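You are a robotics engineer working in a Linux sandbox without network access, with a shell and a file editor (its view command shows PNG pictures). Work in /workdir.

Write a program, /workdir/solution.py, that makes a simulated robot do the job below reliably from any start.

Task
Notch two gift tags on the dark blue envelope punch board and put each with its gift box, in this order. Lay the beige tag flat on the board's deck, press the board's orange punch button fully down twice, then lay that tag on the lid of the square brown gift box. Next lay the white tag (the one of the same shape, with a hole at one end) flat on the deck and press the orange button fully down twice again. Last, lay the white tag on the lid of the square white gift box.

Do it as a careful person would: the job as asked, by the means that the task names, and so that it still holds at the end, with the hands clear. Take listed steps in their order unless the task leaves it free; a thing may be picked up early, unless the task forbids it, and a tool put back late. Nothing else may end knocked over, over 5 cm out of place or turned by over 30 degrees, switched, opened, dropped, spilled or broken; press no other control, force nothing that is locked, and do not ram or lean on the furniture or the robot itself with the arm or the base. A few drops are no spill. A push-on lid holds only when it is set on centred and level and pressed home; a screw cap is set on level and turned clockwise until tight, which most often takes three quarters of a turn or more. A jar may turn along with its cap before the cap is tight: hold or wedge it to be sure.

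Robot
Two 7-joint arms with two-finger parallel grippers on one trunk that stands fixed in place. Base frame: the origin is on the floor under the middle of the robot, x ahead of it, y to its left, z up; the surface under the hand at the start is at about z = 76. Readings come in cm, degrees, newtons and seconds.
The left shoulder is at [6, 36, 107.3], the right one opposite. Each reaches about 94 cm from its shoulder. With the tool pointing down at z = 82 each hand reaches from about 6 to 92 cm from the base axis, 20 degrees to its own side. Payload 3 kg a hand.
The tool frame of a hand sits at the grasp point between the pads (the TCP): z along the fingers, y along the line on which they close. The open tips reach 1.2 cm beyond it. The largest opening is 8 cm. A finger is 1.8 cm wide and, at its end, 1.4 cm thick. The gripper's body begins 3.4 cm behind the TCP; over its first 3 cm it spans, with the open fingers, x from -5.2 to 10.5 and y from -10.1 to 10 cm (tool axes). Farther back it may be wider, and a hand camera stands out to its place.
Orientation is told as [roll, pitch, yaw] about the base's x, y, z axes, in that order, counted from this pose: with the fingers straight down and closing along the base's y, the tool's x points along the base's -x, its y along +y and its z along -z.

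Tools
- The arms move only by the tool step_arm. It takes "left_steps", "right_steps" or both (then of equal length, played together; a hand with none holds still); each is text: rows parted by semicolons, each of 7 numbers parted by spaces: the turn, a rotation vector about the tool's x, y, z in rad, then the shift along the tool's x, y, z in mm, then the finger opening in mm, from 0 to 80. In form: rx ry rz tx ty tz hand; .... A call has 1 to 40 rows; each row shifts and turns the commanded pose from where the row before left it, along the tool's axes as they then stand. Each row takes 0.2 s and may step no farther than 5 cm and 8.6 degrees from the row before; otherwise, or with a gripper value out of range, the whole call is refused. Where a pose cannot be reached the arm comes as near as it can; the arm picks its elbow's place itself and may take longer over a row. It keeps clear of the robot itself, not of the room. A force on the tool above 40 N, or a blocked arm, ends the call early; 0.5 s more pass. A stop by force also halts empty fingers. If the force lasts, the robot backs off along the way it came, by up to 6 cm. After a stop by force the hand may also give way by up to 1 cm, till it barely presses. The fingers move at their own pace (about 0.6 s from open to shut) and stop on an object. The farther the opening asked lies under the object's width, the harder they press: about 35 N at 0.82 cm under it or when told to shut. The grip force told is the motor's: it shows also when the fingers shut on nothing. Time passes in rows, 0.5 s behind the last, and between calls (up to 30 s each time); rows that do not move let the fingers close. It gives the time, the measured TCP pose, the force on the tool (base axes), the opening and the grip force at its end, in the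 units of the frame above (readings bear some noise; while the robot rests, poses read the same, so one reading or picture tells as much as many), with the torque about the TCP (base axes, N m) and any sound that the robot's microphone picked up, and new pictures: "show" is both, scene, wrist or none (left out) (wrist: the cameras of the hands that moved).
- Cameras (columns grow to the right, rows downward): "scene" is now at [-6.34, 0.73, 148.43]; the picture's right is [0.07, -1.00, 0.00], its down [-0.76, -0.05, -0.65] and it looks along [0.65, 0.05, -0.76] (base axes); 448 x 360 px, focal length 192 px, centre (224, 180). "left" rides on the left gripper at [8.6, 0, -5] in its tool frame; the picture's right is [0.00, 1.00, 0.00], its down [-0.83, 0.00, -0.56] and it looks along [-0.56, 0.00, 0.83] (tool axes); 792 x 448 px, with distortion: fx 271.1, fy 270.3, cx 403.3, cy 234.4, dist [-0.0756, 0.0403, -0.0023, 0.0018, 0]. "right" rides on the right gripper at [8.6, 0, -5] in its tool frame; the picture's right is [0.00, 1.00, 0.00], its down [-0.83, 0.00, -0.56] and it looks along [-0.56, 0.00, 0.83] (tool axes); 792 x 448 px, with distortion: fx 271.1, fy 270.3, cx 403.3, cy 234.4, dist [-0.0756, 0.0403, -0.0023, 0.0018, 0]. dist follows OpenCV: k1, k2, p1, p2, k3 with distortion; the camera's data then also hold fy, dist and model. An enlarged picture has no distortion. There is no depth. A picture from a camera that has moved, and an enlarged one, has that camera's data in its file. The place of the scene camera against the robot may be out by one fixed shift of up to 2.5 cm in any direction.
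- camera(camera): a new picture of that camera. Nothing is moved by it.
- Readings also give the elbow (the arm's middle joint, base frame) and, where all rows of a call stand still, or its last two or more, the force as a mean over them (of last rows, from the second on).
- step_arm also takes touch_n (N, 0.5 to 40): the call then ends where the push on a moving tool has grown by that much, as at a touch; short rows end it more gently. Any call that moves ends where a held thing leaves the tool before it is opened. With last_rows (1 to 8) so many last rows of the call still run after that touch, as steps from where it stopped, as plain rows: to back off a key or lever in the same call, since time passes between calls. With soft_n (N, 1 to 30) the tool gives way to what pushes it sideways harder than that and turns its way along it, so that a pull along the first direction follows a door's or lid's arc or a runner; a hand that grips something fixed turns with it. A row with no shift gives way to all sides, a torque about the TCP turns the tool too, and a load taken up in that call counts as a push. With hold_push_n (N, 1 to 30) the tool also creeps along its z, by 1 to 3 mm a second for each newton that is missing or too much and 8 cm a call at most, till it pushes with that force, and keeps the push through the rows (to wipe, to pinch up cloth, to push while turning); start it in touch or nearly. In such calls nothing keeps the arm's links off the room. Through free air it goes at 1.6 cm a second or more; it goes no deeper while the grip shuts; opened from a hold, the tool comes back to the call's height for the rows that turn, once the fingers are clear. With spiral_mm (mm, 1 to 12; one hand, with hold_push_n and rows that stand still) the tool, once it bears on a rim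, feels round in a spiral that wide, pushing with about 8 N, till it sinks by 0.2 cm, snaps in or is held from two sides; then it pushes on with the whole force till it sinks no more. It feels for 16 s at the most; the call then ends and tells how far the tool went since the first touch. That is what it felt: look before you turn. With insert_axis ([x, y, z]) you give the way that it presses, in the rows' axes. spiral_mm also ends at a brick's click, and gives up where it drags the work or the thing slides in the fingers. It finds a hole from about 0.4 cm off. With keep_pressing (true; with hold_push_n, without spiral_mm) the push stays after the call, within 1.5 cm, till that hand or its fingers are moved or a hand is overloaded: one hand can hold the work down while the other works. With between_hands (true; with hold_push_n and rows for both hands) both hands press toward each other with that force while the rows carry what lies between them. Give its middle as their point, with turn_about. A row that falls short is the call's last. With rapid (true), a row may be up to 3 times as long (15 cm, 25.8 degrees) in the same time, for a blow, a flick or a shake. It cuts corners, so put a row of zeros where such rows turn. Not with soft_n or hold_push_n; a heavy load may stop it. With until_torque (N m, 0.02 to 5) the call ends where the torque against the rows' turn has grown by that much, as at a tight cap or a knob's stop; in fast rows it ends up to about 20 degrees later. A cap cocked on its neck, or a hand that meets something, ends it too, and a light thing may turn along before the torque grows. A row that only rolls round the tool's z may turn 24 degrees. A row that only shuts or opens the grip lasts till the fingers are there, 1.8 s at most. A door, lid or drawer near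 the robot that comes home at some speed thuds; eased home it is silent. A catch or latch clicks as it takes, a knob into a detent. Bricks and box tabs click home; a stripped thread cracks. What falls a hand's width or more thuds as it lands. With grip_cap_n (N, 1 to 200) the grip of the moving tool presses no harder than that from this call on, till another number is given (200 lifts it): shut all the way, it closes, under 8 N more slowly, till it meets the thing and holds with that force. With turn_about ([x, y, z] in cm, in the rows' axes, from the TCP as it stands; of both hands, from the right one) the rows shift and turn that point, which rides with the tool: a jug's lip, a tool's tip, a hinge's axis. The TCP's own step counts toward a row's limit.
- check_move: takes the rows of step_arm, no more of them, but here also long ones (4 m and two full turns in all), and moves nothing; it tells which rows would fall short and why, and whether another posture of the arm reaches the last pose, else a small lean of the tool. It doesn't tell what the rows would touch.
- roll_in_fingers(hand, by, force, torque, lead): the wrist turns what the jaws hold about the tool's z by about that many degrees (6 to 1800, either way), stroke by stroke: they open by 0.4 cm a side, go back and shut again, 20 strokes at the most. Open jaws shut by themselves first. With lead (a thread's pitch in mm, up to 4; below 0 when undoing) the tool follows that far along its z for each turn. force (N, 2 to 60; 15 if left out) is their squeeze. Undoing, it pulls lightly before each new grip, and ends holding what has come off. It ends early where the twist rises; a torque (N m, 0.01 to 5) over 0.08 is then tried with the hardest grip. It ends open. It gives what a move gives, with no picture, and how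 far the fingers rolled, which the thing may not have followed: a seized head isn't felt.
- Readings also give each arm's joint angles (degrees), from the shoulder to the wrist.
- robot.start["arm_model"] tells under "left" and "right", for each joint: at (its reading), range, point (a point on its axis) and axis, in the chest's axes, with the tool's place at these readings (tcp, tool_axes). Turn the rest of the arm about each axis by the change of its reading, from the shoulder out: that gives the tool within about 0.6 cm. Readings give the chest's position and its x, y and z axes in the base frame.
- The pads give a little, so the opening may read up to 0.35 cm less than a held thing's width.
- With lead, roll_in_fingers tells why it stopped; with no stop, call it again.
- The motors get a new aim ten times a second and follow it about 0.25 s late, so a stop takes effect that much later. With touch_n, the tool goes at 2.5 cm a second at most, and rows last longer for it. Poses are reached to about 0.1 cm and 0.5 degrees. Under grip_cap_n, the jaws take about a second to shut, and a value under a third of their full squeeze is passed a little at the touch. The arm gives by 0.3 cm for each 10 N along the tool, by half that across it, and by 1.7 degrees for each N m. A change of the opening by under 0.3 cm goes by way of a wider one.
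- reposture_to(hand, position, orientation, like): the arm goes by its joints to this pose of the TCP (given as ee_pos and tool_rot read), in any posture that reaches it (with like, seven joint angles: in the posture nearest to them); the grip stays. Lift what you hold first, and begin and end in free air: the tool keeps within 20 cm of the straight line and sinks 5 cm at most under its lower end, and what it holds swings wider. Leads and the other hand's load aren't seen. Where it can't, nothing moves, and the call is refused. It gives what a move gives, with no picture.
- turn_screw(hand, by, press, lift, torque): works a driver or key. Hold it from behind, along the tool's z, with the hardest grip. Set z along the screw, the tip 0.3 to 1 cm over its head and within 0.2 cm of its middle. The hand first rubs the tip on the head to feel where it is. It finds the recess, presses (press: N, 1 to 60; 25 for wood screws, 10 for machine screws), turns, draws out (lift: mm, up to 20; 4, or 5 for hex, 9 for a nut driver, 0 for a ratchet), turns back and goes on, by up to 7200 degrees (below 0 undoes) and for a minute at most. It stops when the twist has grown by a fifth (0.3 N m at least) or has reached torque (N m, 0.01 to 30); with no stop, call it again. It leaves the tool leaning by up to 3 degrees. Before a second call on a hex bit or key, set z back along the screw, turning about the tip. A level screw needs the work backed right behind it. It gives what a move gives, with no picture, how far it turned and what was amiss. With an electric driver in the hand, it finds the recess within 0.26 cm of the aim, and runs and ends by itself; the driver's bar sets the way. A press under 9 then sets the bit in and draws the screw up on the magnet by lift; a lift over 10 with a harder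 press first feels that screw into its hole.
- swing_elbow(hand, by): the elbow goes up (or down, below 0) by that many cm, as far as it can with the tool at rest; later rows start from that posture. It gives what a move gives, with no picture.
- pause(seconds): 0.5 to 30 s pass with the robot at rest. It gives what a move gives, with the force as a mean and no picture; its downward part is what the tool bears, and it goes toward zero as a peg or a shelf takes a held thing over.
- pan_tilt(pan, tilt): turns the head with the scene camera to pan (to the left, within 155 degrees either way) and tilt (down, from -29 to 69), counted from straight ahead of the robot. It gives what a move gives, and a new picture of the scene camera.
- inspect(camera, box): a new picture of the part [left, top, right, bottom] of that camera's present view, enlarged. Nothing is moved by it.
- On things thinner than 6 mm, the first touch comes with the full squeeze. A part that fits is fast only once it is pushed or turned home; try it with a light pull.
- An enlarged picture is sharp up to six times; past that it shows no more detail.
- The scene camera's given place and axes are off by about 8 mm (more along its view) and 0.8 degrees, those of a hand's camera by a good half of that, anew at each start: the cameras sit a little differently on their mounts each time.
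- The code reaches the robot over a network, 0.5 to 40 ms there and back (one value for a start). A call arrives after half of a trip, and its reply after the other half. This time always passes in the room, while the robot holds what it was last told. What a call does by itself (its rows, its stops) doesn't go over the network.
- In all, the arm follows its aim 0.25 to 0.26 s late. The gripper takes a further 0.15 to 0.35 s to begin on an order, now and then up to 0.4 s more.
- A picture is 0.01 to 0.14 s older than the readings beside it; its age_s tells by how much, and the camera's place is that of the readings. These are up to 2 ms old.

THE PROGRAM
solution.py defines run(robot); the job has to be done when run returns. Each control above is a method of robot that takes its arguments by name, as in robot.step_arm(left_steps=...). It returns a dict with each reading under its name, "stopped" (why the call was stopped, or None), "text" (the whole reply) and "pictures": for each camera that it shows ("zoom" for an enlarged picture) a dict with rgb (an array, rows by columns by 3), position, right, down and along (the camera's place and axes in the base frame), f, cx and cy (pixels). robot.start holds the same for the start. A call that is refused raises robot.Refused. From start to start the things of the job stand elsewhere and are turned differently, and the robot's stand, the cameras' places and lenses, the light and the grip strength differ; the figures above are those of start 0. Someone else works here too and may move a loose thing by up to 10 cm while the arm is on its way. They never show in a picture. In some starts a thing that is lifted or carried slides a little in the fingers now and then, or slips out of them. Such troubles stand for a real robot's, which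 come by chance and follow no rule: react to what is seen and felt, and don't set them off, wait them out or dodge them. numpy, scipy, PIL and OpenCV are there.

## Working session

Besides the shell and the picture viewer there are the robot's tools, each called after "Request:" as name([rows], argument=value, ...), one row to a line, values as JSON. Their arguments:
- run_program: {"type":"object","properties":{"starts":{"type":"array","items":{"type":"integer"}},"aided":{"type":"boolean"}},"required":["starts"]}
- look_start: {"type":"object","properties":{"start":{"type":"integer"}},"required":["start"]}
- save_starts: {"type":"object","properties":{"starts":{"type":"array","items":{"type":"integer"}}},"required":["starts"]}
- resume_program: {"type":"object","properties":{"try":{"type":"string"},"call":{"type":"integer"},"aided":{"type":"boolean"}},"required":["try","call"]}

Start 0 reads:
t: 0.0
left_ee_pos: [60.48, 32.27, 100.45]
left_tool_rot: [0.0, 0.0, 0.0]
left_force: [-0.8, -0.6, -0.9]
left_torque: [-0.02, 0.06, 0.02]
left_width: 8.01
left_grasp_force: 0.0
left_joint angles: [2.4, 4.0, 1.5, 123.9, -0.1, 52.1, 4.0]
left_elbow: [16.6, 35.44, 138.41]
right_ee_pos: [51.06, -28.22, 106.03]
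right_tool_rot: [0.0, 0.0, 0.0]
right_force: [-0.5, -0.2, -0.1]
right_torque: [0.01, 0.02, -0.06]
right_width: 8.0
right_grasp_force: 0.0
right_joint angles: [5.0, -14.7, 4.6, 136.5, 1.4, 58.2, 8.7]
right_elbow: [5.74, -35.43, 139.6]
chest position: [-0.02, 0.02, 107.28]
chest axes: [[1.0, -0.0002, 0.0], [0.0002, 1.0, 0.0], [0.0, 0.0, 1.0]]
head pan, tilt: [4.2, 49.2]
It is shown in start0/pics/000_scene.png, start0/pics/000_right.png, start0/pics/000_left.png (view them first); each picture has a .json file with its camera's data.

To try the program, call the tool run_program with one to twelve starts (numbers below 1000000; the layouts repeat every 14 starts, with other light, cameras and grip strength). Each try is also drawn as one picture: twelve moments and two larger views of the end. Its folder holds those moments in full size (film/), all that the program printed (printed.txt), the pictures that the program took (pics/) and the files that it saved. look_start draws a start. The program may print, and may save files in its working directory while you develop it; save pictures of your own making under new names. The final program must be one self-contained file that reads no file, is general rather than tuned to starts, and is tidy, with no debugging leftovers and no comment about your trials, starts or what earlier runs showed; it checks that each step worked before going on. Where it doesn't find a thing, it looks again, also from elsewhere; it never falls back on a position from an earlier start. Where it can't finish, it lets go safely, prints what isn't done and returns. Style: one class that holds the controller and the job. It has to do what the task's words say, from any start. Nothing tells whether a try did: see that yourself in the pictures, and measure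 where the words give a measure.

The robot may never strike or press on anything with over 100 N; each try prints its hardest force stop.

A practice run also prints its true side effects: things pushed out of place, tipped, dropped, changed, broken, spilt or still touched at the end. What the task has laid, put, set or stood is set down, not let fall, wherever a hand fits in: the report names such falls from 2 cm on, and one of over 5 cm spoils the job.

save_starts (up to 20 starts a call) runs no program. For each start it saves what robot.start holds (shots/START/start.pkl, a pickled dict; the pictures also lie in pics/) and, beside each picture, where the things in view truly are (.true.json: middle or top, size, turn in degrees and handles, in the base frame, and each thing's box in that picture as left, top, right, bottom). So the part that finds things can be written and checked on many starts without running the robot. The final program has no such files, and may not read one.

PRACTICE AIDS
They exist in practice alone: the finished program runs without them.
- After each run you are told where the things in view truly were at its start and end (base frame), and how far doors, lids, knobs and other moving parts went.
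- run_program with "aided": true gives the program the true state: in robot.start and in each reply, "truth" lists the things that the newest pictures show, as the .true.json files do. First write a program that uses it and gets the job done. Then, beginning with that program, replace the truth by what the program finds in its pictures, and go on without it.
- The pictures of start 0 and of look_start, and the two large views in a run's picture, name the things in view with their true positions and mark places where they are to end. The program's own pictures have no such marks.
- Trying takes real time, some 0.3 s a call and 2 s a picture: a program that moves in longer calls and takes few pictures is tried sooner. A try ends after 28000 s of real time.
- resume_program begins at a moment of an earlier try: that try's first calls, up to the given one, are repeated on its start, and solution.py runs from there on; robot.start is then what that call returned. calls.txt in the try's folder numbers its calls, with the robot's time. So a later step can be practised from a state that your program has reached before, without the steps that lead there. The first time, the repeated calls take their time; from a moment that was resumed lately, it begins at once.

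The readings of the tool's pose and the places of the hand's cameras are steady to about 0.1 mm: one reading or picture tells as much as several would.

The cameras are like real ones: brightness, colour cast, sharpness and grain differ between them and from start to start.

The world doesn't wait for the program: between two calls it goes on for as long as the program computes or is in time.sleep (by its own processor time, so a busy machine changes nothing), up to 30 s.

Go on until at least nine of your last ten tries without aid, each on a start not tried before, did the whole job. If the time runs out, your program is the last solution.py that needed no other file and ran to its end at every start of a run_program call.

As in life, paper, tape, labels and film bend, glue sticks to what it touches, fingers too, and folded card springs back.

```bash
cd /workdir; ls -laR . | head -50; cat start0/pics/*.json; nproc; python3 -c "import cv2, scipy, numpy; print(cv2.__version__, scipy.__version__, numpy.__version__)"; pip list 2>/dev/null
```

```text
.:
total 16
drwxr-xr-x  4 agent agent 4096 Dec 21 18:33 .
drwxr-xr-x 22 root  root  4096 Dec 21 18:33 ..
drwxr-xr-x  2 agent agent 4096 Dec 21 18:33 pics
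drwxr-xr-x  3 agent agent 4096 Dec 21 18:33 start0

./pics:
total 8
drwxr-xr-x 2 agent agent 4096 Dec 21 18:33 .
drwxr-xr-x 4 agent agent 4096 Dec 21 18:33 ..

./start0:
total 12
drwxr-xr-x 3 agent agent 4096 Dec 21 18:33 .
drwxr-xr-x 4 agent agent 4096 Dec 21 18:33 ..
drwxr-xr-x 2 agent agent 4096 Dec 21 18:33 pics

./start0/pics:
total 1120
drwxr-xr-x 2 agent agent   4096 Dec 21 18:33 .
drwxr-xr-x 3 agent agent   4096 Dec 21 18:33 ..
-rw-r--r-- 1 agent agent    272 Jan  1  1970 000_left.json
-rw-r--r-- 1 agent agent 443947 Jan  1  1970 000_left.png
-rw-r--r-- 1 agent agent    275 Jan  1  1970 000_right.json
-rw-r--r-- 1 agent agent 430330 Jan  1  1970 000_right.png
-rw-r--r-- 1 agent agent    195 Jan  1  1970 000_scene.json
-rw-r--r-- 1 agent agent 243036 Jan  1  1970 000_scene.png
{"position": [51.93, 32.27, 105.43], "right": [0.0003, 1.0, -0.0022], "down": [0.8264, 0.0011, 0.5631], "along": [0.5631, -0.002, -0.8264], "f": 271.1, "cx": 403.3, "cy": 234.4, "fy": 270.3, "dist": [-0.0756, 0.0403, -0.0023, 0.0018, 0], "model": "radial", "age_s": 0.096}{"position": [42.51, -28.22, 111.06], "right": [-0.0001, 1.0, -0.0022], "down": [0.8266, 0.0013, 0.5628], "along": [0.5628, -0.0018, -0.8266], "f": 271.1, "cx": 403.3, "cy": 234.4, "fy": 270.3, "dist": [-0.0756, 0.0403, -0.0023, 0.0018, 0], "model": "radial", "age_s": 0.103}{"position": [-6.34, 0.73, 148.43], "right": [0.0724, -0.9974, 0.0], "down": [-0.7553, -0.0549, -0.6531], "along": [0.6514, 0.0473, -0.7573], "f": 191.9, "cx": 224.0, "cy": 180.0, "age_s": 0.123}2
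4.12.0 1.16.1 2.3.5
```

View /workdir/start0/pics/000_scene.png

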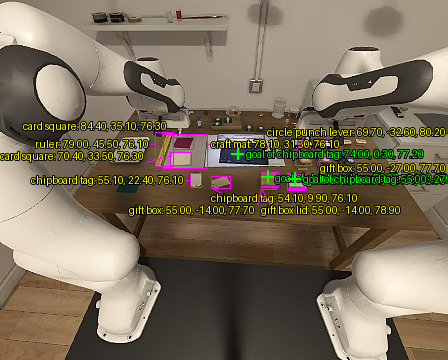

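View /workdir/start0/pics/000_right.png

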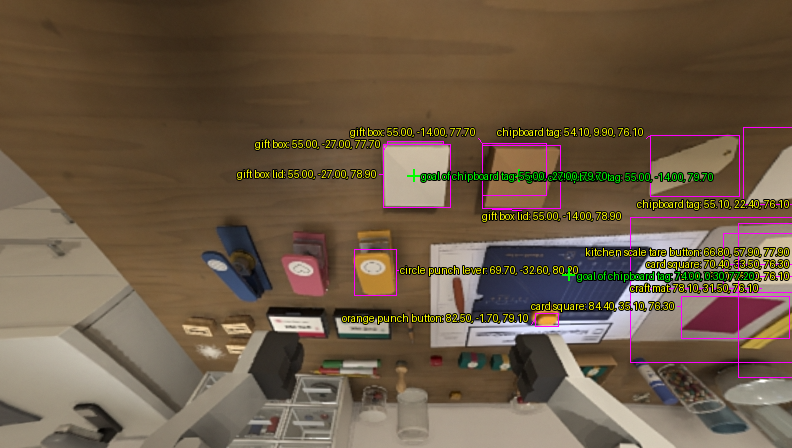

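View /workdir/start0/pics/000_left.png

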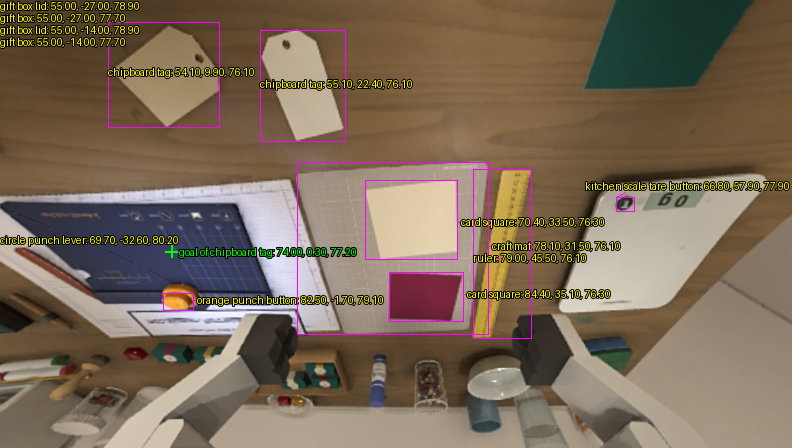

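Request:
save_starts(starts=[0,1,2,3,4,5,6,7,8,9,10,11,12,13])

```text
shots/0: start.pkl, pics/000_scene.true.json, pics/000_right.true.json, pics/000_left.true.json
shots/1: start.pkl, pics/000_scene.true.json, pics/000_right.true.json, pics/000_left.true.json
shots/2: start.pkl, pics/000_scene.true.json, pics/000_right.true.json, pics/000_left.true.json
shots/3: start.pkl, pics/000_scene.true.json, pics/000_right.true.json, pics/000_left.true.json
shots/4: start.pkl, pics/000_scene.true.json, pics/000_right.true.json, pics/000_left.true.json
shots/5: start.pkl, pics/000_scene.true.json, pics/000_right.true.json, pics/000_left.true.json
shots/6: start.pkl, pics/000_scene.true.json, pics/000_right.true.json, pics/000_left.true.json
shots/7: start.pkl, pics/000_scene.true.json, pics/000_right.true.json, pics/000_left.true.json
shots/8: start.pkl, pics/000_scene.true.json, pics/000_right.true.json, pics/000_left.true.json
shots/9: start.pkl, pics/000_scene.true.json, pics/000_right.true.json, pics/000_left.true.json
shots/10: start.pkl, pics/000_scene.true.json, pics/000_right.true.json, pics/000_left.true.json
shots/11: start.pkl, pics/000_scene.true.json, pics/000_right.true.json, pics/000_left.true.json
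shots/12: start.pkl, pics/000_scene.true.json, pics/000_right.true.json, pics/000_left.true.json
shots/13: start.pkl, pics/000_scene.true.json, pics/000_right.true.json, pics/000_left.true.json
```

```bash
cd /workdir; ls shots/0 shots/0/pics; cat shots/0/pics/000_left.true.json; echo; cat shots/0/pics/000_right.true.json; echo; cat shots/0/pics/000_scene.true.json; python3 -c "
import pickle
s=pickle.load(open('shots/0/start.pkl','rb'))
for k,v in s.items():
    if k=='pictures':
        for c,p in v.items():
            print(c,{a:(b if a!='rgb' else b.shape) for a,b in p.items()})
    else: print(k,repr(v))
"
```

```text
shots/0:
pics
start.pkl

shots/0/pics:
000_left.json
000_left.png
000_left.true.json
000_right.json
000_right.png
000_right.true.json
000_scene.json
000_scene.png
000_scene.true.json
{"time_s": 0.0, "things": [{"name": "chipboard tag", "centre": [54.1, 9.9, 76.1], "size": [9.0, 5.4, 0.2], "yaw": 116.0, "tilt": 0, "foot_top_z": [76.0, 76.2], "box": [108, 22, 219, 127]}, {"name": "punch board deck", "top": [74.0, 0.3, 77.2], "size": [22.0, 12.4], "yaw": -90.0}, {"name": "orange punch button", "centre": [82.5, -1.7, 79.1], "moves": "slides", "axis": [0.0, 0.0, -1.0], "now": -0.0, "shut_open": [0.0, 0.8], "box": [163, 293, 193, 310]}, {"name": "brown gift box lid", "top": [55.0, -14.0, 79.7], "size": [6.8, 6.8], "yaw": -90.0}, {"name": "chipboard tag", "centre": [55.1, 22.4, 76.1], "size": [9.0, 5.4, 0.2], "yaw": -168.0, "tilt": 0, "foot_top_z": [76.0, 76.2], "box": [260, 30, 345, 141]}, {"name": "white gift box lid", "top": [55.0, -27.0, 79.7], "size": [6.8, 6.8], "yaw": -90.0}, {"name": "card square", "centre": [70.4, 33.5, 76.3], "corners": [[76.3, 29.0, 76.3], [75.0, 39.4, 76.3], [64.6, 38.1, 76.3], [65.9, 27.7, 76.3]], "top_z": 76.3, "box": [365, 180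, 457, 259]}, {"name": "gift box lid", "centre": [55.0, -27.0, 78.9], "size": [7.6, 7.6, 1.6], "yaw": -90.0, "tilt": 0, "foot_top_z": [78.1, 79.7], "box": [-1649, -333, -437, 89]}, {"name": "gift box", "centre": [55.0, -27.0, 77.7], "size": [7.0, 7.0, 3.5], "yaw": -90.0, "tilt": 0, "foot_top_z": [76.0, 79.5], "box": [-1122, -209, -379, 82]}, {"name": "craft mat", "centre": [78.1, 31.5, 76.1], "size": [22.0, 30.0, 0.2], "yaw": -86.0, "tilt": 0, "foot_top_z": [76.0, 76.2], "box": [297, 162, 488, 334]}, {"name": "gift box lid", "centre": [55.0, -14.0, 78.9], "size": [7.6, 7.6, 1.6], "yaw": -90.0, "tilt": 0, "foot_top_z": [78.1, 79.7], "box": [-969, -194, -72, 128]}, {"name": "circle punch lever", "centre": [69.7, -32.6, 80.2], "moves": "turns", "axis": [0.07, -1.0, 0.0], "pivot": [74.6, -32.2, 78.6], "now": -0.0, "shut_open": [0.0, 7.0], "box": [-943, 175, -130, 305]}, {"name": "gift box", "centre": [55.0, -14.0, 77.7], "size": [7.0, 7.0, 3.5], "yaw": -90.0, "tilt": 0, "foot_top_z": [76.0, 79.5], "box": [-305, -36, -35, 121]}, {"name": "ruler", "centre": [79.0, 45.5, 76.1], "size": [31.2, 3.4, 0.3], "yaw": 2.0, "tilt": 0, "foot_top_z": [76.0, 76.3], "box": [473, 169, 531, 338]}, {"name": "card square", "centre": [84.4, 35.1, 76.3], "corners": [[89.9, 40.1, 76.3], [79.4, 40.6, 76.3], [78.9, 30.2, 76.3], [89.3, 29.6, 76.3]], "top_z": 76.3, "box": [389, 272, 463, 321]}, {"name": "kitchen scale tare button", "centre": [66.8, 57.9, 77.9], "handles": [[66.8, 57.9, 78.1]], "moves": "slides", "axis": [0.0, 0.0, -1.0], "now": -0.0, "shut_open": [0.0, 0.2], "box": [616, 197, 634, 211]}]}
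{"time_s": 0.0, "things": [{"name": "chipboard tag", "centre": [54.1, 9.9, 76.1], "size": [9.0, 5.4, 0.2], "yaw": 116.0, "tilt": 0, "foot_top_z": [76.0, 76.2], "box": [650, 135, 739, 196]}, {"name": "punch board deck", "top": [74.0, 0.3, 77.2], "size": [22.0, 12.4], "yaw": -90.0}, {"name": "orange punch button", "centre": [82.5, -1.7, 79.1], "moves": "slides", "axis": [0.0, 0.0, -1.0], "now": -0.0, "shut_open": [0.0, 0.8], "box": [535, 313, 558, 326]}, {"name": "brown gift box lid", "top": [55.0, -14.0, 79.7], "size": [6.8, 6.8], "yaw": -90.0}, {"name": "chipboard tag", "centre": [55.1, 22.4, 76.1], "size": [9.0, 5.4, 0.2], "yaw": -168.0, "tilt": 0, "foot_top_z": [76.0, 76.2], "box": [743, 127, 862, 204]}, {"name": "white gift box lid", "top": [55.0, -27.0, 79.7], "size": [6.8, 6.8], "yaw": -90.0}, {"name": "card square", "centre": [70.4, 33.5, 76.3], "corners": [[76.3, 29.0, 76.3], [75.0, 39.4, 76.3], [64.6, 38.1, 76.3], [65.9, 27.7, 76.3]], "top_z": 76.3, "box": [723, 233, 879, 292]}, {"name": "gift box lid", "centre": [55.0, -27.0, 78.9], "size": [7.6, 7.6, 1.6], "yaw": -90.0, "tilt": 0, "foot_top_z": [78.1, 79.7], "box": [383, 144, 450, 207]}, {"name": "gift box", "centre": [55.0, -27.0, 77.7], "size": [7.0, 7.0, 3.5], "yaw": -90.0, "tilt": 0, "foot_top_z": [76.0, 79.5], "box": [387, 141, 443, 144]}, {"name": "craft mat", "centre": [78.1, 31.5, 76.1], "size": [22.0, 30.0, 0.2], "yaw": -86.0, "tilt": 0, "foot_top_z": [76.0, 76.2], "box": [630, 217, 954, 362]}, {"name": "gift box lid", "centre": [55.0, -14.0, 78.9], "size": [7.6, 7.6, 1.6], "yaw": -90.0, "tilt": 0, "foot_top_z": [78.1, 79.7], "box": [482, 145, 560, 208]}, {"name": "circle punch lever", "centre": [69.7, -32.6, 80.2], "moves": "turns", "axis": [0.07, -1.0, 0.0], "pivot": [74.6, -32.2, 78.6], "now": -0.0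, "shut_open": [0.0, 7.0], "box": [354, 249, 396, 295]}, {"name": "gift box", "centre": [55.0, -14.0, 77.7], "size": [7.0, 7.0, 3.5], "yaw": -90.0, "tilt": 0, "foot_top_z": [76.0, 79.5], "box": [482, 143, 546, 195]}, {"name": "ruler", "centre": [79.0, 45.5, 76.1], "size": [31.2, 3.4, 0.3], "yaw": 2.0, "tilt": 0, "foot_top_z": [76.0, 76.3], "box": [738, 223, 1031, 377]}, {"name": "card square", "centre": [84.4, 35.1, 76.3], "corners": [[89.9, 40.1, 76.3], [79.4, 40.6, 76.3], [78.9, 30.2, 76.3], [89.3, 29.6, 76.3]], "top_z": 76.3, "box": [681, 296, 789, 338]}, {"name": "kitchen scale tare button", "centre": [66.8, 57.9, 77.9], "handles": [[66.8, 57.9, 78.1]], "moves": "slides", "axis": [0.0, 0.0, -1.0], "now": -0.0, "shut_open": [0.0, 0.2], "box": [1196, 252, 1278, 267]}]}
{"time_s": 0.0, "things": [{"name": "chipboard tag", "centre": [54.1, 9.9, 76.1], "size": [9.0, 5.4, 0.2], "yaw": 116.0, "tilt": 0, "foot_top_z": [76.0, 76.2], "box": [211, 176, 230, 188]}, {"name": "punch board deck", "top": [74.0, 0.3, 77.2], "size": [22.0, 12.4], "yaw": -90.0}, {"name": "orange punch button", "centre": [82.5, -1.7, 79.1], "moves": "slides", "axis": [0.0, 0.0, -1.0], "now": -0.0, "shut_open": [0.0, 0.8]}, {"name": "brown gift box lid", "top": [55.0, -14.0, 79.7], "size": [6.8, 6.8], "yaw": -90.0}, {"name": "chipboard tag", "centre": [55.1, 22.4, 76.1], "size": [9.0, 5.4, 0.2], "yaw": -168.0, "tilt": 0, "foot_top_z": [76.0, 76.2], "box": [190, 173, 201, 187]}, {"name": "white gift box lid", "top": [55.0, -27.0, 79.7], "size": [6.8, 6.8], "yaw": -90.0}, {"name": "card square", "centre": [70.4, 33.5, 76.3], "corners": [[76.3, 29.0, 76.3], [75.0, 39.4, 76.3], [64.6, 38.1, 76.3], [65.9, 27.7, 76.3]], "top_z": 76.3, "box": [170, 152, 191, 165]}, {"name": "gift box lid", "centre": [55.0, -27.0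, 78.9], "size": [7.6, 7.6, 1.6], "yaw": -90.0, "tilt": 0, "foot_top_z": [78.1, 79.7], "box": [287, 174, 306, 188]}, {"name": "gift box", "centre": [55.0, -27.0, 77.7], "size": [7.0, 7.0, 3.5], "yaw": -90.0, "tilt": 0, "foot_top_z": [76.0, 79.5], "box": [287, 180, 304, 190]}, {"name": "craft mat", "centre": [78.1, 31.5, 76.1], "size": [22.0, 30.0, 0.2], "yaw": -86.0, "tilt": 0, "foot_top_z": [76.0, 76.2], "box": [163, 134, 207, 168]}, {"name": "gift box lid", "centre": [55.0, -14.0, 78.9], "size": [7.6, 7.6, 1.6], "yaw": -90.0, "tilt": 0, "foot_top_z": [78.1, 79.7], "box": [261, 172, 278, 187]}, {"name": "circle punch lever", "centre": [69.7, -32.6, 80.2], "moves": "turns", "axis": [0.07, -1.0, 0.0], "pivot": [74.6, -32.2, 78.6], "now": -0.0, "shut_open": [0.0, 7.0], "box": [295, 152, 311, 165]}, {"name": "gift box", "centre": [55.0, -14.0, 77.7], "size": [7.0, 7.0, 3.5], "yaw": -90.0, "tilt": 0, "foot_top_z": [76.0, 79.5], "box": [261, 186, 276, 189]}, {"name": "ruler", "centre": [79.0, 45.5, 76.1], "size": [31.2, 3.4, 0.3], "yaw": 2.0, "tilt": 0, "foot_top_z": [76.0, 76.3], "box": [155, 132, 173, 166]}, {"name": "card square", "centre": [84.4, 35.1, 76.3], "corners": [[89.9, 40.1, 76.3], [79.4, 40.6, 76.3], [78.9, 30.2, 76.3], [89.3, 29.6, 76.3]], "top_z": 76.3, "box": [173, 137, 193, 149]}, {"name": "kitchen scale tare button", "centre": [66.8, 57.9, 77.9], "handles": [[66.8, 57.9, 78.1]], "moves": "slides", "axis": [0.0, 0.0, -1.0], "now": -0.0, "shut_open": [0.0, 0.2]}]}stopped None
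text 't: 0.0\nleft_ee_pos: [60.48, 32.27, 100.45]\nleft_tool_rot: [0.0, 0.0, 0.0]\nleft_force: [-0.8, -0.6, -0.9]\nleft_torque: [-0.02, 0.06, 0.02]\nleft_width: 8.01\nleft_grasp_force: 0.0\nleft_joint angles: [2.4, 4.0, 1.5, 123.9, -0.1, 52.1, 4.0]\nleft_elbow: [16.6, 35.44, 138.41]\nright_ee_pos: [51.06, -28.22, 106.03]\nright_tool_rot: [0.0, 0.0, 0.0]\nright_force: [-0.5, -0.2, -0.1]\nright_torque: [0.01, 0.02, -0.06]\nright_width: 8.0\nright_grasp_force: 0.0\nright_joint angles: [5.0, -14.7, 4.6, 136.5, 1.4, 58.2, 8.7]\nright_elbow: [5.74, -35.43, 139.6]\nchest position: [-0.02, 0.02, 107.28]\nchest axes: [[1.0, -0.0002, 0.0], [0.0002, 1.0, 0.0], [0.0, 0.0, 1.0]]\nhead pan, tilt: [4.2, 49.2]'
t 0.0
left_ee_pos [60.48, 32.27, 100.45]
left_tool_rot [0.0, 0.0, 0.0]
left_force [-0.8, -0.6, -0.9]
left_torque [-0.02, 0.06, 0.02]
left_width 8.01
left_grasp_force 0.0
left_joint angles [2.4, 4.0, 1.5, 123.9, -0.1, 52.1, 4.0]
left_elbow [16.6, 35.44, 138.41]
right_ee_pos [51.06, -28.22, 106.03]
right_tool_rot [0.0, 0.0, 0.0]
right_force [-0.5, -0.2, -0.1]
right_torque [0.01, 0.02, -0.06]
right_width 8.0
right_grasp_force 0.0
right_joint angles [5.0, -14.7, 4.6, 136.5, 1.4, 58.2, 8.7]
right_elbow [5.74, -35.43, 139.6]
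chest position [-0.02, 0.02, 107.28]
chest axes [[1.0, -0.0002, 0.0], [0.0002, 1.0, 0.0], [0.0, 0.0, 1.0]]
head pan, tilt [4.2, 49.2]
scene {'position': array([ -6.34,   0.73, 148.43]), 'right': array([ 0.0724, -0.9974,  0.    ]), 'down': array([-0.7553, -0.0549, -0.6531]), 'along': array([ 0.6514,  0.0473, -0.7573]), 'f': 191.9, 'cx': 224.0, 'cy': 180.0, 'age_s': 0.123, 'rgb': (360, 448, 3)}
right {'position': array([ 42.51, -28.22, 111.06]), 'right': array([-1.0e-04,  1.0e+00, -2.2e-03]), 'down': array([0.8266, 0.0013, 0.5628]), 'along': array([ 0.5628, -0.0018, -0.8266]), 'f': 271.1, 'cx': 403.3, 'cy': 234.4, 'fy': 270.3, 'dist': array([-0.0756,  0.0403, -0.0023,  0.0018,  0.    ]), 'model': 'radial', 'age_s': 0.103, 'rgb': (448, 792, 3)}
left {'position': array([ 51.93,  32.27, 105.43]), 'right': array([ 3.0e-04,  1.0e+00, -2.2e-03]), 'down': array([0.8264, 0.0011, 0.5631]), 'along': array([ 0.5631, -0.002 , -0.8264]), 'f': 271.1, 'cx': 403.3, 'cy': 234.4, 'fy': 270.3, 'dist': array([-0.0756,  0.0403, -0.0023,  0.0018,  0.    ]), 'model': 'radial', 'age_s': 0.096, 'rgb': (448, 792, 3)}
arm_model {'left': {'at': [2.43, 4.03, 1.5, 123.89, -0.13, 52.07, 3.98], 'range': [[-164.0, 164.0], [-99.0, 99.0], [-164.0, 164.0], [6.0, 174.0], [-164.0, 164.0], [-33.0, 179.0], [-209.0, 119.0]], 'point': [[6.0, 36.0, 0.0], [6.0, 36.0, 0.0], [8.22, 35.91, 31.52], [16.43, 35.34, 30.94], [51.71, 32.89, 13.85], [51.71, 32.89, 13.85], [60.49, 32.28, 3.15]], 'axis': [[0.0, 0.0, -1.0], [0.0423, 0.9991, 0.0], [-0.0702, 0.003, -0.9975], [0.0684, 0.9977, -0.0018], [-0.7869, 0.0551, 0.6146], [0.0698, 0.9976, 0.0], [-0.0002, 0.0, 1.0]], 'slides': [False, False, False, False, False, False, False], 'tcp': [60.49, 32.28, -6.85], 'tool_axes': [[-1.0, 0.0004, -0.0002], [0.0004, 1.0, 0.0], [0.0002, 0.0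, -1.0]]}, 'right': {'at': [5.0, -14.75, 4.58, 136.51, 1.37, 58.21, 8.72], 'range': [[-164.0, 164.0], [-99.0, 99.0], [-164.0, 164.0], [6.0, 174.0], [-164.0, 164.0], [-33.0, 179.0], [-209.0, 119.0]], 'point': [[6.0, -36.0, 0.0], [6.0, -36.0, 0.0], [-2.01, -36.7, 30.56], [5.85, -35.35, 32.65], [42.38, -29.56, 19.43], [42.38, -29.56, 19.43], [51.07, -28.23, 8.73]], 'axis': [[0.0, 0.0, 1.0], [-0.0872, 0.9962, 0.0], [-0.2536, -0.0222, 0.9671], [-0.1638, 0.9863, -0.0203], [0.8401, 0.1287, -0.5269], [-0.1514, 0.9885, 0.0], [-0.0001, 0.0, -1.0]], 'slides': [False, False, False, False, False, False, False], 'tcp': [51.07, -28.23, -1.27], 'tool_axes': [[-1.0, 0.0002, 0.0001], [0.0002, 1.0, 0.0], [-0.0001, 0.0, -1.0]]}}
```

```bash
cd /workdir; cat > tools_dump.py <<'E'
import pickle, json, sys
for s in map(int,sys.argv[1:]):
    st=pickle.load(open(f'shots/{s}/start.pkl','rb'))
    print('==',s, 'L',st['left_ee_pos'],st['left_tool_rot'],'R',st['right_ee_pos'],st['right_tool_rot'],'chest',st['chest position'],st['head pan, tilt'], st['pictures']['scene']['position'], st['pictures']['left']['f'],st['pictures']['left']['dist'])
    seen={}
    for c in ('scene','left','right'):
        for t in json.load(open(f'shots/{s}/pics/000_{c}.true.json'))['things']:
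            t.pop('box',None)
            seen[json.dumps(t)]=t
    for t in sorted(seen.values(),key=lambda t:t['name']):
        print('   ',t['name'],t.get('centre',t.get('top')),t.get('size',''),t.get('yaw',''),t.get('foot_top_z',''))
E
python3 tools_dump.py 0 1 2 3 4 5 6 7 8 9 10 11 12 13
```

```text
== 0 L [60.48, 32.27, 100.45] [0.0, 0.0, 0.0] R [51.06, -28.22, 106.03] [0.0, 0.0, 0.0] chest [-0.02, 0.02, 107.28] [4.2, 49.2] [ -6.34   0.73 148.43] 271.1 [-0.0756  0.0403 -0.0023  0.0018  0.    ]
    brown gift box lid [55.0, -14.0, 79.7] [6.8, 6.8] -90.0 
    card square [70.4, 33.5, 76.3]   
    card square [84.4, 35.1, 76.3]   
    chipboard tag [54.1, 9.9, 76.1] [9.0, 5.4, 0.2] 116.0 [76.0, 76.2]
    chipboard tag [55.1, 22.4, 76.1] [9.0, 5.4, 0.2] -168.0 [76.0, 76.2]
    circle punch lever [69.7, -32.6, 80.2]   
    craft mat [78.1, 31.5, 76.1] [22.0, 30.0, 0.2] -86.0 [76.0, 76.2]
    gift box [55.0, -27.0, 77.7] [7.0, 7.0, 3.5] -90.0 [76.0, 79.5]
    gift box [55.0, -14.0, 77.7] [7.0, 7.0, 3.5] -90.0 [76.0, 79.5]
    gift box lid [55.0, -27.0, 78.9] [7.6, 7.6, 1.6] -90.0 [78.1, 79.7]
    gift box lid [55.0, -14.0, 78.9] [7.6, 7.6, 1.6] -90.0 [78.1, 79.7]
    kitchen scale tare button [66.8, 57.9, 77.9]   
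    orange punch button [82.5, -1.7, 79.1]   
    punch board deck [74.0, 0.3, 77.2] [22.0, 12.4] -90.0 
    ruler [79.0, 45.5, 76.1] [31.2, 3.4, 0.3] 2.0 [76.0, 76.3]
    white gift box lid [55.0, -27.0, 79.7] [6.8, 6.8] -90.0 
== 1 L [54.0, 28.27, 106.52] [0.0, 0.0, 0.0] R [60.9, -18.9, 100.42] [0.0, 0.0, 0.0] chest [-0.01, 0.01, 107.3] [12.8, 39.3] [ -5.39   2.49 150.28] 271.1 [-0.0756  0.0403 -0.0023  0.0018  0.    ]
    brown gift box lid [50.0, -14.0, 79.7] [6.8, 6.8] -90.0 
    card square [65.4, 33.6, 76.3]   
    chipboard tag [42.7, 6.6, 76.1] [9.0, 5.4, 0.2] -31.0 [76.0, 76.2]
    chipboard tag [52.0, 30.2, 76.1] [9.0, 5.4, 0.2] 107.0 [76.0, 76.2]
    circle punch [65.4, -32.5, 77.5] [5.0, 10.7, 3.1] -86.0 [76.0, 79.1]
    circle punch lever [64.7, -32.6, 80.2]   
    envelope punch board [71.6, -1.8, 77.5] [26.8, 18.6, 2.2] -90.0 [76.4, 78.6]
    gift box [50.0, -14.0, 77.7] [7.0, 7.0, 3.5] -90.0 [76.0, 79.5]
    gift box [50.0, -27.0, 77.7] [7.0, 7.0, 3.5] -90.0 [76.0, 79.5]
    gift box lid [50.0, -14.0, 78.9] [7.6, 7.6, 1.6] -90.0 [78.1, 79.7]
    gift box lid [50.0, -27.0, 78.9] [7.6, 7.6, 1.6] -90.0 [78.1, 79.7]
    heart punch lever [65.4, -43.4, 80.3]   
    orange punch button [77.5, -1.7, 79.1]   
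    punch board deck [69.0, 0.3, 77.2] [22.0, 12.4] -90.0 
    scoring tool [74.7, -17.9, 76.7] [11.4, 1.8, 0.6] 13.0 [76.4, 77.0]
    white gift box lid [50.0, -27.0, 79.7] [6.8, 6.8] -90.0 
== 2 L [54.18, 32.23, 103.49] [0.0, 0.0, 0.0] R [53.7, -16.56, 100.09] [0.0, 0.0, 0.0] chest [-0.0, 0.01, 107.29] [3.0, 38.0] [ -5.     0.61 150.53] 271.1 [-0.0756  0.0403 -0.0023  0.0018  0.    ]
    brown gift box lid [60.0, -9.0, 79.7] [6.8, 6.8] -90.0 
    card square [75.4, 38.5, 76.3]   
    card square [55.0, 60.0, 76.0]   
    chipboard tag [56.5, 12.5, 76.1] [9.0, 5.4, 0.2] 67.0 [76.0, 76.2]
    chipboard tag [56.8, 22.5, 76.1] [9.0, 5.4, 0.2] 173.0 [76.0, 76.2]
    circle punch [75.3, -27.5, 77.5] [5.0, 10.7, 3.1] -86.0 [76.0, 79.1]
    circle punch lever [74.7, -27.6, 80.2]   
    gift box [60.0, -22.0, 77.7] [7.0, 7.0, 3.5] -90.0 [76.0, 79.5]
    gift box [60.0, -9.0, 77.7] [7.0, 7.0, 3.5] -90.0 [76.0, 79.5]
    gift box lid [60.0, -22.0, 78.9] [7.6, 7.6, 1.6] -90.0 [78.1, 79.7]
    gift box lid [60.0, -9.0, 78.9] [7.6, 7.6, 1.6] -90.0 [78.1, 79.7]
    heart punch [75.8, -38.5, 77.5] [5.0, 10.7, 3.1] -95.0 [76.0, 79.1]
    heart punch lever [75.4, -38.5, 80.3]   
    punch board deck [79.0, 5.3, 77.2] [22.0, 12.4] -90.0 
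    scoring tool [84.7, -13.0, 76.7] [11.4, 1.8, 0.6] 13.0 [76.4, 77.0]
    white gift box lid [60.0, -22.0, 79.7] [6.8, 6.8] -90.0 
== 3 L [63.27, 24.99, 107.15] [0.0, 0.0, 0.0] R [65.96, -21.98, 100.95] [0.0, 0.0, 0.0] chest [-0.01, -0.02, 107.31] [-15.1, 47.7] [ -6.47  -2.67 148.7 ] 271.1 [-0.0756  0.0403 -0.0023  0.0018  0.    ]
    brown gift box lid [60.0, -14.0, 79.7] [6.8, 6.8] -90.0 
    card square [75.4, 33.6, 76.3]   
    chipboard tag [52.0, 12.7, 76.1] [9.0, 5.4, 0.2] 75.0 [76.0, 76.2]
    chipboard tag [61.3, 23.6, 76.1] [9.0, 5.4, 0.2] -5.0 [76.0, 76.2]
    circle punch [75.4, -32.5, 77.5] [5.0, 10.7, 3.1] -86.0 [76.0, 79.1]
    circle punch lever [74.7, -32.6, 80.2]   
    gift box [60.0, -27.0, 77.7] [7.0, 7.0, 3.5] -90.0 [76.0, 79.5]
    gift box [60.0, -14.0, 77.7] [7.0, 7.0, 3.5] -90.0 [76.0, 79.5]
    gift box lid [60.0, -27.0, 78.9] [7.6, 7.6, 1.6] -90.0 [78.1, 79.7]
    gift box lid [60.0, -14.0, 78.9] [7.6, 7.6, 1.6] -90.0 [78.1, 79.7]
    heart punch [75.9, -43.5, 77.5] [5.0, 10.7, 3.1] -95.0 [76.0, 79.1]
    heart punch lever [75.4, -43.4, 80.3]   
    orange punch button [87.5, -1.7, 79.1]   
    punch board deck [79.0, 0.3, 77.2] [22.0, 12.4] -90.0 
    scoring tool [84.7, -17.9, 76.7] [11.4, 1.8, 0.6] 13.0 [76.4, 77.0]
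    white gift box lid [60.0, -27.0, 79.7] [6.8, 6.8] -90.0 
== 4 L [65.38, 18.39, 107.44] [0.0, 0.0, 0.0] R [59.81, -31.17, 99.53] [0.0, 0.0, 0.0] chest [-0.0, 0.0, 107.29] [3.9, 44.4] [ -5.71   0.73 149.31] 271.1 [-0.0756  0.0403 -0.0023  0.0018  0.    ]
    brown gift box lid [50.0, -14.0, 79.7] [6.8, 6.8] -90.0 
    chipboard tag [40.4, 7.8, 76.1] [9.0, 5.4, 0.2] 140.0 [76.0, 76.2]
    chipboard tag [53.2, 12.6, 76.1] [9.0, 5.4, 0.2] -97.0 [76.0, 76.2]
    circle punch [65.4, -32.5, 77.5] [5.0, 10.7, 3.1] -86.0 [76.0, 79.1]
    circle punch lever [64.7, -32.6, 80.2]   
    flower embosser lever [66.3, -55.1, 80.8]   
    gift box [50.0, -27.0, 77.7] [7.0, 7.0, 3.5] -90.0 [76.0, 79.5]
    gift box [50.0, -14.0, 77.7] [7.0, 7.0, 3.5] -90.0 [76.0, 79.5]
    gift box lid [50.0, -27.0, 78.9] [7.6, 7.6, 1.6] -90.0 [78.1, 79.7]
    gift box lid [50.0, -14.0, 78.9] [7.6, 7.6, 1.6] -90.0 [78.1, 79.7]
    heart punch [65.9, -43.5, 77.5] [5.0, 10.7, 3.1] -95.0 [76.0, 79.1]
    heart punch lever [65.4, -43.4, 80.3]   
    orange punch button [77.5, -1.7, 79.1]   
    punch board deck [69.0, 0.3, 77.2] [22.0, 12.4] -90.0 
    scoring tool [74.7, -17.9, 76.7] [11.4, 1.8, 0.6] 13.0 [76.4, 77.0]
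    white gift box lid [50.0, -27.0, 79.7] [6.8, 6.8] -90.0 
== 5 L [50.62, 14.13, 102.2] [0.0, 0.0, 0.0] R [50.69, -31.75, 98.87] [0.0, 0.0, 0.0] chest [-0.0, -0.0, 107.29] [-12.2, 52.3] [ -6.96  -2.03 147.9 ] 271.1 [-0.0756  0.0403 -0.0023  0.0018  0.    ]
    brown gift box lid [55.0, -14.0, 79.7] [6.8, 6.8] -90.0 
    card square [70.4, 33.6, 76.3]   
    chipboard tag [51.2, -1.4, 76.1] [9.0, 5.4, 0.2] -79.0 [76.0, 76.2]
    chipboard tag [60.2, 7.2, 76.1] [9.0, 5.4, 0.2] 112.0 [76.0, 76.2]
    circle punch [70.4, -32.5, 77.5] [5.0, 10.7, 3.1] -86.0 [76.0, 79.1]
    circle punch lever [69.7, -32.6, 80.2]   
    flower embosser lever [71.3, -55.1, 80.8]   
    gift box [55.0, -27.0, 77.7] [7.0, 7.0, 3.5] -90.0 [76.0, 79.5]
    gift box [55.0, -14.0, 77.7] [7.0, 7.0, 3.5] -90.0 [76.0, 79.5]
    gift box lid [55.0, -27.0, 78.9] [7.6, 7.6, 1.6] -90.0 [78.1, 79.7]
    gift box lid [55.0, -14.0, 78.9] [7.6, 7.6, 1.6] -90.0 [78.1, 79.7]
    heart punch [70.9, -43.5, 77.5] [5.0, 10.7, 3.1] -95.0 [76.0, 79.1]
    heart punch lever [70.4, -43.4, 80.3]   
    orange punch button [82.5, -1.7, 79.1]   
    punch board deck [74.0, 0.3, 77.2] [22.0, 12.4] -90.0 
    white gift box lid [55.0, -27.0, 79.7] [6.8, 6.8] -90.0 
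== 6 L [65.74, 19.11, 99.36] [0.0, 0.0, 0.0] R [59.84, -26.01, 107.53] [0.0, 0.0, 0.0] chest [-0.01, -0.02, 107.29] [-3.3, 37.8] [ -4.97  -0.66 150.58] 271.1 [-0.0756  0.0403 -0.0023  0.0018  0.    ]
    brown gift box lid [55.0, -14.0, 79.7] [6.8, 6.8] -90.0 
    card square [70.4, 33.6, 76.3]   
    card square [84.4, 35.1, 76.3]   
    chipboard tag [48.3, 0.1, 76.1] [9.0, 5.4, 0.2] 98.0 [76.0, 76.2]
    chipboard tag [52.2, 19.5, 76.1] [9.0, 5.4, 0.2] 119.0 [76.0, 76.2]
    circle punch [70.4, -32.5, 77.5] [5.0, 10.7, 3.1] -86.0 [76.0, 79.1]
    circle punch lever [69.7, -32.6, 80.2]   
    craft mat [78.1, 31.5, 76.1] [22.0, 30.0, 0.2] -86.0 [76.0, 76.2]
    envelope punch board [76.6, -1.8, 77.5] [26.8, 18.6, 2.2] -90.0 [76.4, 78.6]
    gift box [55.0, -27.0, 77.7] [7.0, 7.0, 3.5] -90.0 [76.0, 79.5]
    gift box [55.0, -14.0, 77.7] [7.0, 7.0, 3.5] -90.0 [76.0, 79.5]
    gift box lid [55.0, -27.0, 78.9] [7.6, 7.6, 1.6] -90.0 [78.1, 79.7]
    gift box lid [55.0, -14.0, 78.9] [7.6, 7.6, 1.6] -90.0 [78.1, 79.7]
    orange punch button [82.5, -1.7, 79.1]   
    punch board deck [74.0, 0.3, 77.2] [22.0, 12.4] -90.0 
    white gift box lid [55.0, -27.0, 79.7] [6.8, 6.8] -90.0 
== 7 L [52.99, 21.42, 101.6] [0.0, 0.0, 0.0] R [46.91, -24.63, 102.67] [0.0, 0.0, 0.0] chest [0.01, 0.02, 107.31] [-15.7, 37.7] [ -5.37  -3.09 150.6 ] 271.1 [-0.0756  0.0403 -0.0023  0.0018  0.    ]
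    brown gift box lid [50.0, -14.0, 79.7] [6.8, 6.8] -90.0 
    card square [65.4, 33.6, 76.3]   
    chipboard tag [47.0, -3.1, 76.1] [9.0, 5.4, 0.2] 54.0 [76.0, 76.2]
    chipboard tag [49.5, 10.6, 76.1] [9.0, 5.4, 0.2] -106.0 [76.0, 76.2]
    circle punch [65.3, -32.5, 77.5] [5.0, 10.7, 3.1] -86.0 [76.0, 79.1]
    circle punch lever [64.7, -32.6, 80.2]   
    craft mat [73.1, 31.5, 76.1] [22.0, 30.0, 0.2] -86.0 [76.0, 76.2]
    gift box [50.0, -27.0, 77.7] [7.0, 7.0, 3.5] -90.0 [76.0, 79.5]
    gift box [50.0, -14.0, 77.7] [7.0, 7.0, 3.5] -90.0 [76.0, 79.5]
    gift box lid [50.0, -27.0, 78.9] [7.6, 7.6, 1.6] -90.0 [78.1, 79.7]
    gift box lid [50.0, -14.0, 78.9] [7.6, 7.6, 1.6] -90.0 [78.1, 79.7]
    heart punch [65.8, -43.5, 77.5] [5.0, 10.7, 3.1] -95.0 [76.0, 79.1]
    heart punch lever [65.4, -43.5, 80.3]   
    orange punch button [77.5, -1.7, 79.1]   
    punch board deck [69.0, 0.3, 77.2] [22.0, 12.4] -90.0 
    white gift box lid [50.0, -27.0, 79.7] [6.8, 6.8] -90.0 
== 8 L [56.32, 23.7, 107.85] [0.0, 0.0, 0.0] R [46.09, -25.45, 107.06] [0.0, 0.0, 0.0] chest [0.01, -0.01, 107.3] [2.5, 46.4] [ -5.95   0.46 148.93] 271.1 [-0.0756  0.0403 -0.0023  0.0018  0.    ]
    brown gift box lid [55.0, -14.0, 79.7] [6.8, 6.8] -90.0 
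    card square [70.4, 33.5, 76.3]   
    chipboard tag [46.1, 2.4, 76.1] [9.0, 5.4, 0.2] -17.0 [76.0, 76.2]
    chipboard tag [57.3, 8.8, 76.1] [9.0, 5.4, 0.2] 10.0 [76.0, 76.2]
    circle punch [70.3, -32.5, 77.5] [5.0, 10.7, 3.1] -86.0 [76.0, 79.1]
    circle punch lever [69.7, -32.6, 80.2]   
    craft mat [78.1, 31.5, 76.1] [22.0, 30.0, 0.2] -86.0 [76.0, 76.2]
    gift box [55.0, -27.0, 77.7] [7.0, 7.0, 3.5] -90.0 [76.0, 79.5]
    gift box [55.0, -14.0, 77.7] [7.0, 7.0, 3.5] -90.0 [76.0, 79.5]
    gift box lid [55.0, -27.0, 78.9] [7.6, 7.6, 1.6] -90.0 [78.1, 79.7]
    gift box lid [55.0, -14.0, 78.9] [7.6, 7.6, 1.6] -90.0 [78.1, 79.7]
    heart punch [70.8, -43.5, 77.5] [5.0, 10.7, 3.1] -95.0 [76.0, 79.1]
    heart punch lever [70.4, -43.5, 80.3]   
    orange punch button [82.5, -1.7, 79.1]   
    punch board deck [74.0, 0.3, 77.2] [22.0, 12.4] -90.0 
    white gift box lid [55.0, -27.0, 79.7] [6.8, 6.8] -90.0 
== 9 L [64.06, 16.32, 99.01] [0.0, 0.0, 0.0] R [47.79, -27.38, 103.31] [0.0, 0.0, 0.0] chest [0.01, 0.01, 107.29] [-9.6, 48.9] [ -6.41  -1.7  148.49] 271.1 [-0.0756  0.0403 -0.0023  0.0018  0.    ]
    brown gift box lid [55.0, -14.0, 79.7] [6.8, 6.8] -90.0 
    card square [70.4, 33.5, 76.3]   
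    chipboard tag [45.4, -7.3, 76.1] [9.0, 5.4, 0.2] 87.0 [76.0, 76.2]
    chipboard tag [53.0, 12.6, 76.1] [9.0, 5.4, 0.2] 42.0 [76.0, 76.2]
    circle punch [70.3, -32.5, 77.5] [5.0, 10.7, 3.1] -86.0 [76.0, 79.1]
    circle punch lever [69.7, -32.6, 80.2]   
    craft mat [78.1, 31.5, 76.1] [22.0, 30.0, 0.2] -86.0 [76.0, 76.2]
    envelope punch board [76.6, -1.8, 77.5] [26.8, 18.6, 2.2] -90.0 [76.4, 78.6]
    gift box [55.0, -27.0, 77.7] [7.0, 7.0, 3.5] -90.0 [76.0, 79.5]
    gift box [55.0, -14.0, 77.7] [7.0, 7.0, 3.5] -90.0 [76.0, 79.5]
    gift box lid [55.0, -27.0, 78.9] [7.6, 7.6, 1.6] -90.0 [78.1, 79.7]
    gift box lid [55.0, -14.0, 78.9] [7.6, 7.6, 1.6] -90.0 [78.1, 79.7]
    grid paper pad [79.9, -1.5, 76.2] [43.2, 27.9, 0.4] -86.0 [76.0, 76.4]
    orange punch button [82.5, -1.7, 79.1]   
    punch board deck [74.0, 0.3, 77.2] [22.0, 12.4] -90.0 
    white gift box lid [55.0, -27.0, 79.7] [6.8, 6.8] -90.0 
== 10 L [66.11, 21.55, 100.69] [0.0, 0.0, 0.0] R [50.17, -19.7, 97.55] [0.0, 0.0, 0.0] chest [0.02, -0.0, 107.3] [-9.0, 36.1] [ -4.94  -1.82 150.92] 271.1 [-0.0756  0.0403 -0.0023  0.0018  0.    ]
    brown gift box lid [60.0, -14.0, 79.7] [6.8, 6.8] -90.0 
    card square [75.4, 33.5, 76.3]   
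    card square [89.4, 35.1, 76.3]   
    chipboard tag [65.7, 2.6, 76.1] [9.0, 5.4, 0.2] -77.0 [76.0, 76.2]
    chipboard tag [51.9, 4.7, 76.1] [9.0, 5.4, 0.2] -111.0 [76.0, 76.2]
    circle punch [75.3, -32.5, 77.5] [5.0, 10.7, 3.1] -86.0 [76.0, 79.1]
    circle punch lever [74.7, -32.6, 80.2]   
    craft mat [83.1, 31.5, 76.1] [22.0, 30.0, 0.2] -86.0 [76.0, 76.2]
    envelope punch board [81.6, -1.8, 77.5] [26.8, 18.6, 2.2] -90.0 [76.4, 78.6]
    gift box [60.0, -14.0, 77.7] [7.0, 7.0, 3.5] -90.0 [76.0, 79.5]
    gift box [60.0, -27.0, 77.7] [7.0, 7.0, 3.5] -90.0 [76.0, 79.5]
    gift box lid [60.0, -14.0, 78.9] [7.6, 7.6, 1.6] -90.0 [78.1, 79.7]
    gift box lid [60.0, -27.0, 78.9] [7.6, 7.6, 1.6] -90.0 [78.1, 79.7]
    orange punch button [87.5, -1.7, 79.1]   
    punch board deck [79.0, 0.3, 77.2] [22.0, 12.4] -90.0 
    white gift box lid [60.0, -27.0, 79.7] [6.8, 6.8] -90.0 
== 11 L [52.58, 22.1, 107.98] [0.0, 0.0, 0.0] R [50.39, -22.18, 101.38] [0.0, 0.0, 0.0] chest [0.01, -0.01, 107.29] [-10.0, 50.3] [ -6.62  -1.72 148.23] 271.1 [-0.0756  0.0403 -0.0023  0.0018  0.    ]
    brown gift box lid [60.0, -14.0, 79.7] [6.8, 6.8] -90.0 
    card square [75.4, 33.6, 76.3]   
    chipboard tag [54.6, 1.9, 76.1] [9.0, 5.4, 0.2] -73.0 [76.0, 76.2]
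    chipboard tag [46.1, 9.6, 76.1] [9.0, 5.4, 0.2] 112.0 [76.0, 76.2]
    circle punch [75.4, -32.5, 77.5] [5.0, 10.7, 3.1] -86.0 [76.0, 79.1]
    circle punch lever [74.7, -32.6, 80.2]   
    gift box [60.0, -27.0, 77.7] [7.0, 7.0, 3.5] -90.0 [76.0, 79.5]
    gift box [60.0, -14.0, 77.7] [7.0, 7.0, 3.5] -90.0 [76.0, 79.5]
    gift box lid [60.0, -27.0, 78.9] [7.6, 7.6, 1.6] -90.0 [78.1, 79.7]
    gift box lid [60.0, -14.0, 78.9] [7.6, 7.6, 1.6] -90.0 [78.1, 79.7]
    heart punch [75.9, -43.5, 77.5] [5.0, 10.7, 3.1] -95.0 [76.0, 79.1]
    heart punch lever [75.4, -43.4, 80.3]   
    orange punch button [87.5, -1.7, 79.1]   
    punch board deck [79.0, 0.3, 77.2] [22.0, 12.4] -90.0 
    scoring tool [84.7, -17.9, 76.7] [11.4, 1.8, 0.6] 13.0 [76.4, 77.0]
    white gift box lid [60.0, -27.0, 79.7] [6.8, 6.8] -90.0 
== 12 L [58.65, 14.82, 104.8] [0.0, 0.0, 0.0] R [51.25, -25.77, 104.76] [0.0, 0.0, 0.0] chest [0.01, 0.02, 107.29] [-13.1, 38.9] [ -5.35  -2.56 150.37] 271.1 [-0.0756  0.0403 -0.0023  0.0018  0.    ]
    brown gift box lid [50.0, -14.0, 79.7] [6.8, 6.8] -90.0 
    card square [65.4, 33.6, 76.3]   
    chipboard tag [53.2, 6.1, 76.1] [9.0, 5.4, 0.2] 38.0 [76.0, 76.2]
    chipboard tag [41.0, 8.4, 76.1] [9.0, 5.4, 0.2] 103.0 [76.0, 76.2]
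    circle punch [65.4, -32.5, 77.5] [5.0, 10.7, 3.1] -86.0 [76.0, 79.1]
    circle punch lever [64.7, -32.6, 80.2]   
    craft mat [73.1, 31.5, 76.1] [22.0, 30.0, 0.2] -86.0 [76.0, 76.2]
    envelope punch board [71.6, -1.8, 77.5] [26.8, 18.6, 2.2] -90.0 [76.4, 78.6]
    gift box [50.0, -27.0, 77.7] [7.0, 7.0, 3.5] -90.0 [76.0, 79.5]
    gift box [50.0, -14.0, 77.7] [7.0, 7.0, 3.5] -90.0 [76.0, 79.5]
    gift box lid [50.0, -27.0, 78.9] [7.6, 7.6, 1.6] -90.0 [78.1, 79.7]
    gift box lid [50.0, -14.0, 78.9] [7.6, 7.6, 1.6] -90.0 [78.1, 79.7]
    heart punch lever [65.4, -43.4, 80.3]   
    orange punch button [77.5, -1.7, 79.1]   
    punch board deck [69.0, 0.3, 77.2] [22.0, 12.4] -90.0 
    white gift box lid [50.0, -27.0, 79.7] [6.8, 6.8] -90.0 
== 13 L [62.61, 25.12, 98.75] [0.0, 0.0, 0.0] R [47.07, -22.49, 101.94] [0.0, 0.0, 0.0] chest [0.01, -0.01, 107.29] [2.5, 39.3] [ -5.12   0.51 150.28] 271.1 [-0.0756  0.0403 -0.0023  0.0018  0.    ]
    brown gift box lid [55.0, -9.0, 79.7] [6.8, 6.8] -90.0 
    card square [70.4, 38.5, 76.3]   
    card square [84.4, 40.1, 76.3]   
    chipboard tag [45.4, -4.4, 76.1] [9.0, 5.4, 0.2] -115.0 [76.0, 76.2]
    chipboard tag [44.0, 18.2, 76.1] [9.0, 5.4, 0.2] -90.0 [76.0, 76.2]
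    circle punch [70.3, -27.5, 77.5] [5.0, 10.7, 3.1] -86.0 [76.0, 79.1]
    circle punch lever [69.7, -27.6, 80.2]   
    craft mat [78.1, 36.5, 76.1] [22.0, 30.0, 0.2] -86.0 [76.0, 76.2]
    envelope punch board [76.6, 3.2, 77.5] [26.8, 18.6, 2.2] -90.0 [76.4, 78.6]
    gift box [55.0, -22.0, 77.7] [7.0, 7.0, 3.5] -90.0 [76.0, 79.5]
    gift box [55.0, -9.0, 77.7] [7.0, 7.0, 3.5] -90.0 [76.0, 79.5]
    gift box lid [55.0, -22.0, 78.9] [7.6, 7.6, 1.6] -90.0 [78.1, 79.7]
    gift box lid [55.0, -9.0, 78.9] [7.6, 7.6, 1.6] -90.0 [78.1, 79.7]
    orange punch button [82.5, 3.3, 79.1]   
    punch board deck [74.0, 5.3, 77.2] [22.0, 12.4] -90.0 
    white gift box lid [55.0, -22.0, 79.7] [6.8, 6.8] -90.0 
```

```bash
cd /workdir; mkdir -p v; python3 -c "
import pickle, numpy as np, cv2
for grp in range(4):
    rows=[]
    for s in range(grp*4,min(14,grp*4+4)):
        st=pickle.load(open(f'shots/{s}/start.pkl','rb'))
        P=st['pictures']
        sc=cv2.resize(P['scene']['rgb'],(558,448))
        r=np.hstack([P['left']['rgb'][::-1,::-1],P['right']['rgb'][::-1,::-1],sc]).copy()
        cv2.putText(r,str(s),(10,30),0,1,(255,0,0),2)
        rows.append(r)
    cv2.imwrite(f'v/g{grp}.png',np.vstack(rows)[:,:,::-1])
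"
```

```text
(no output)
```

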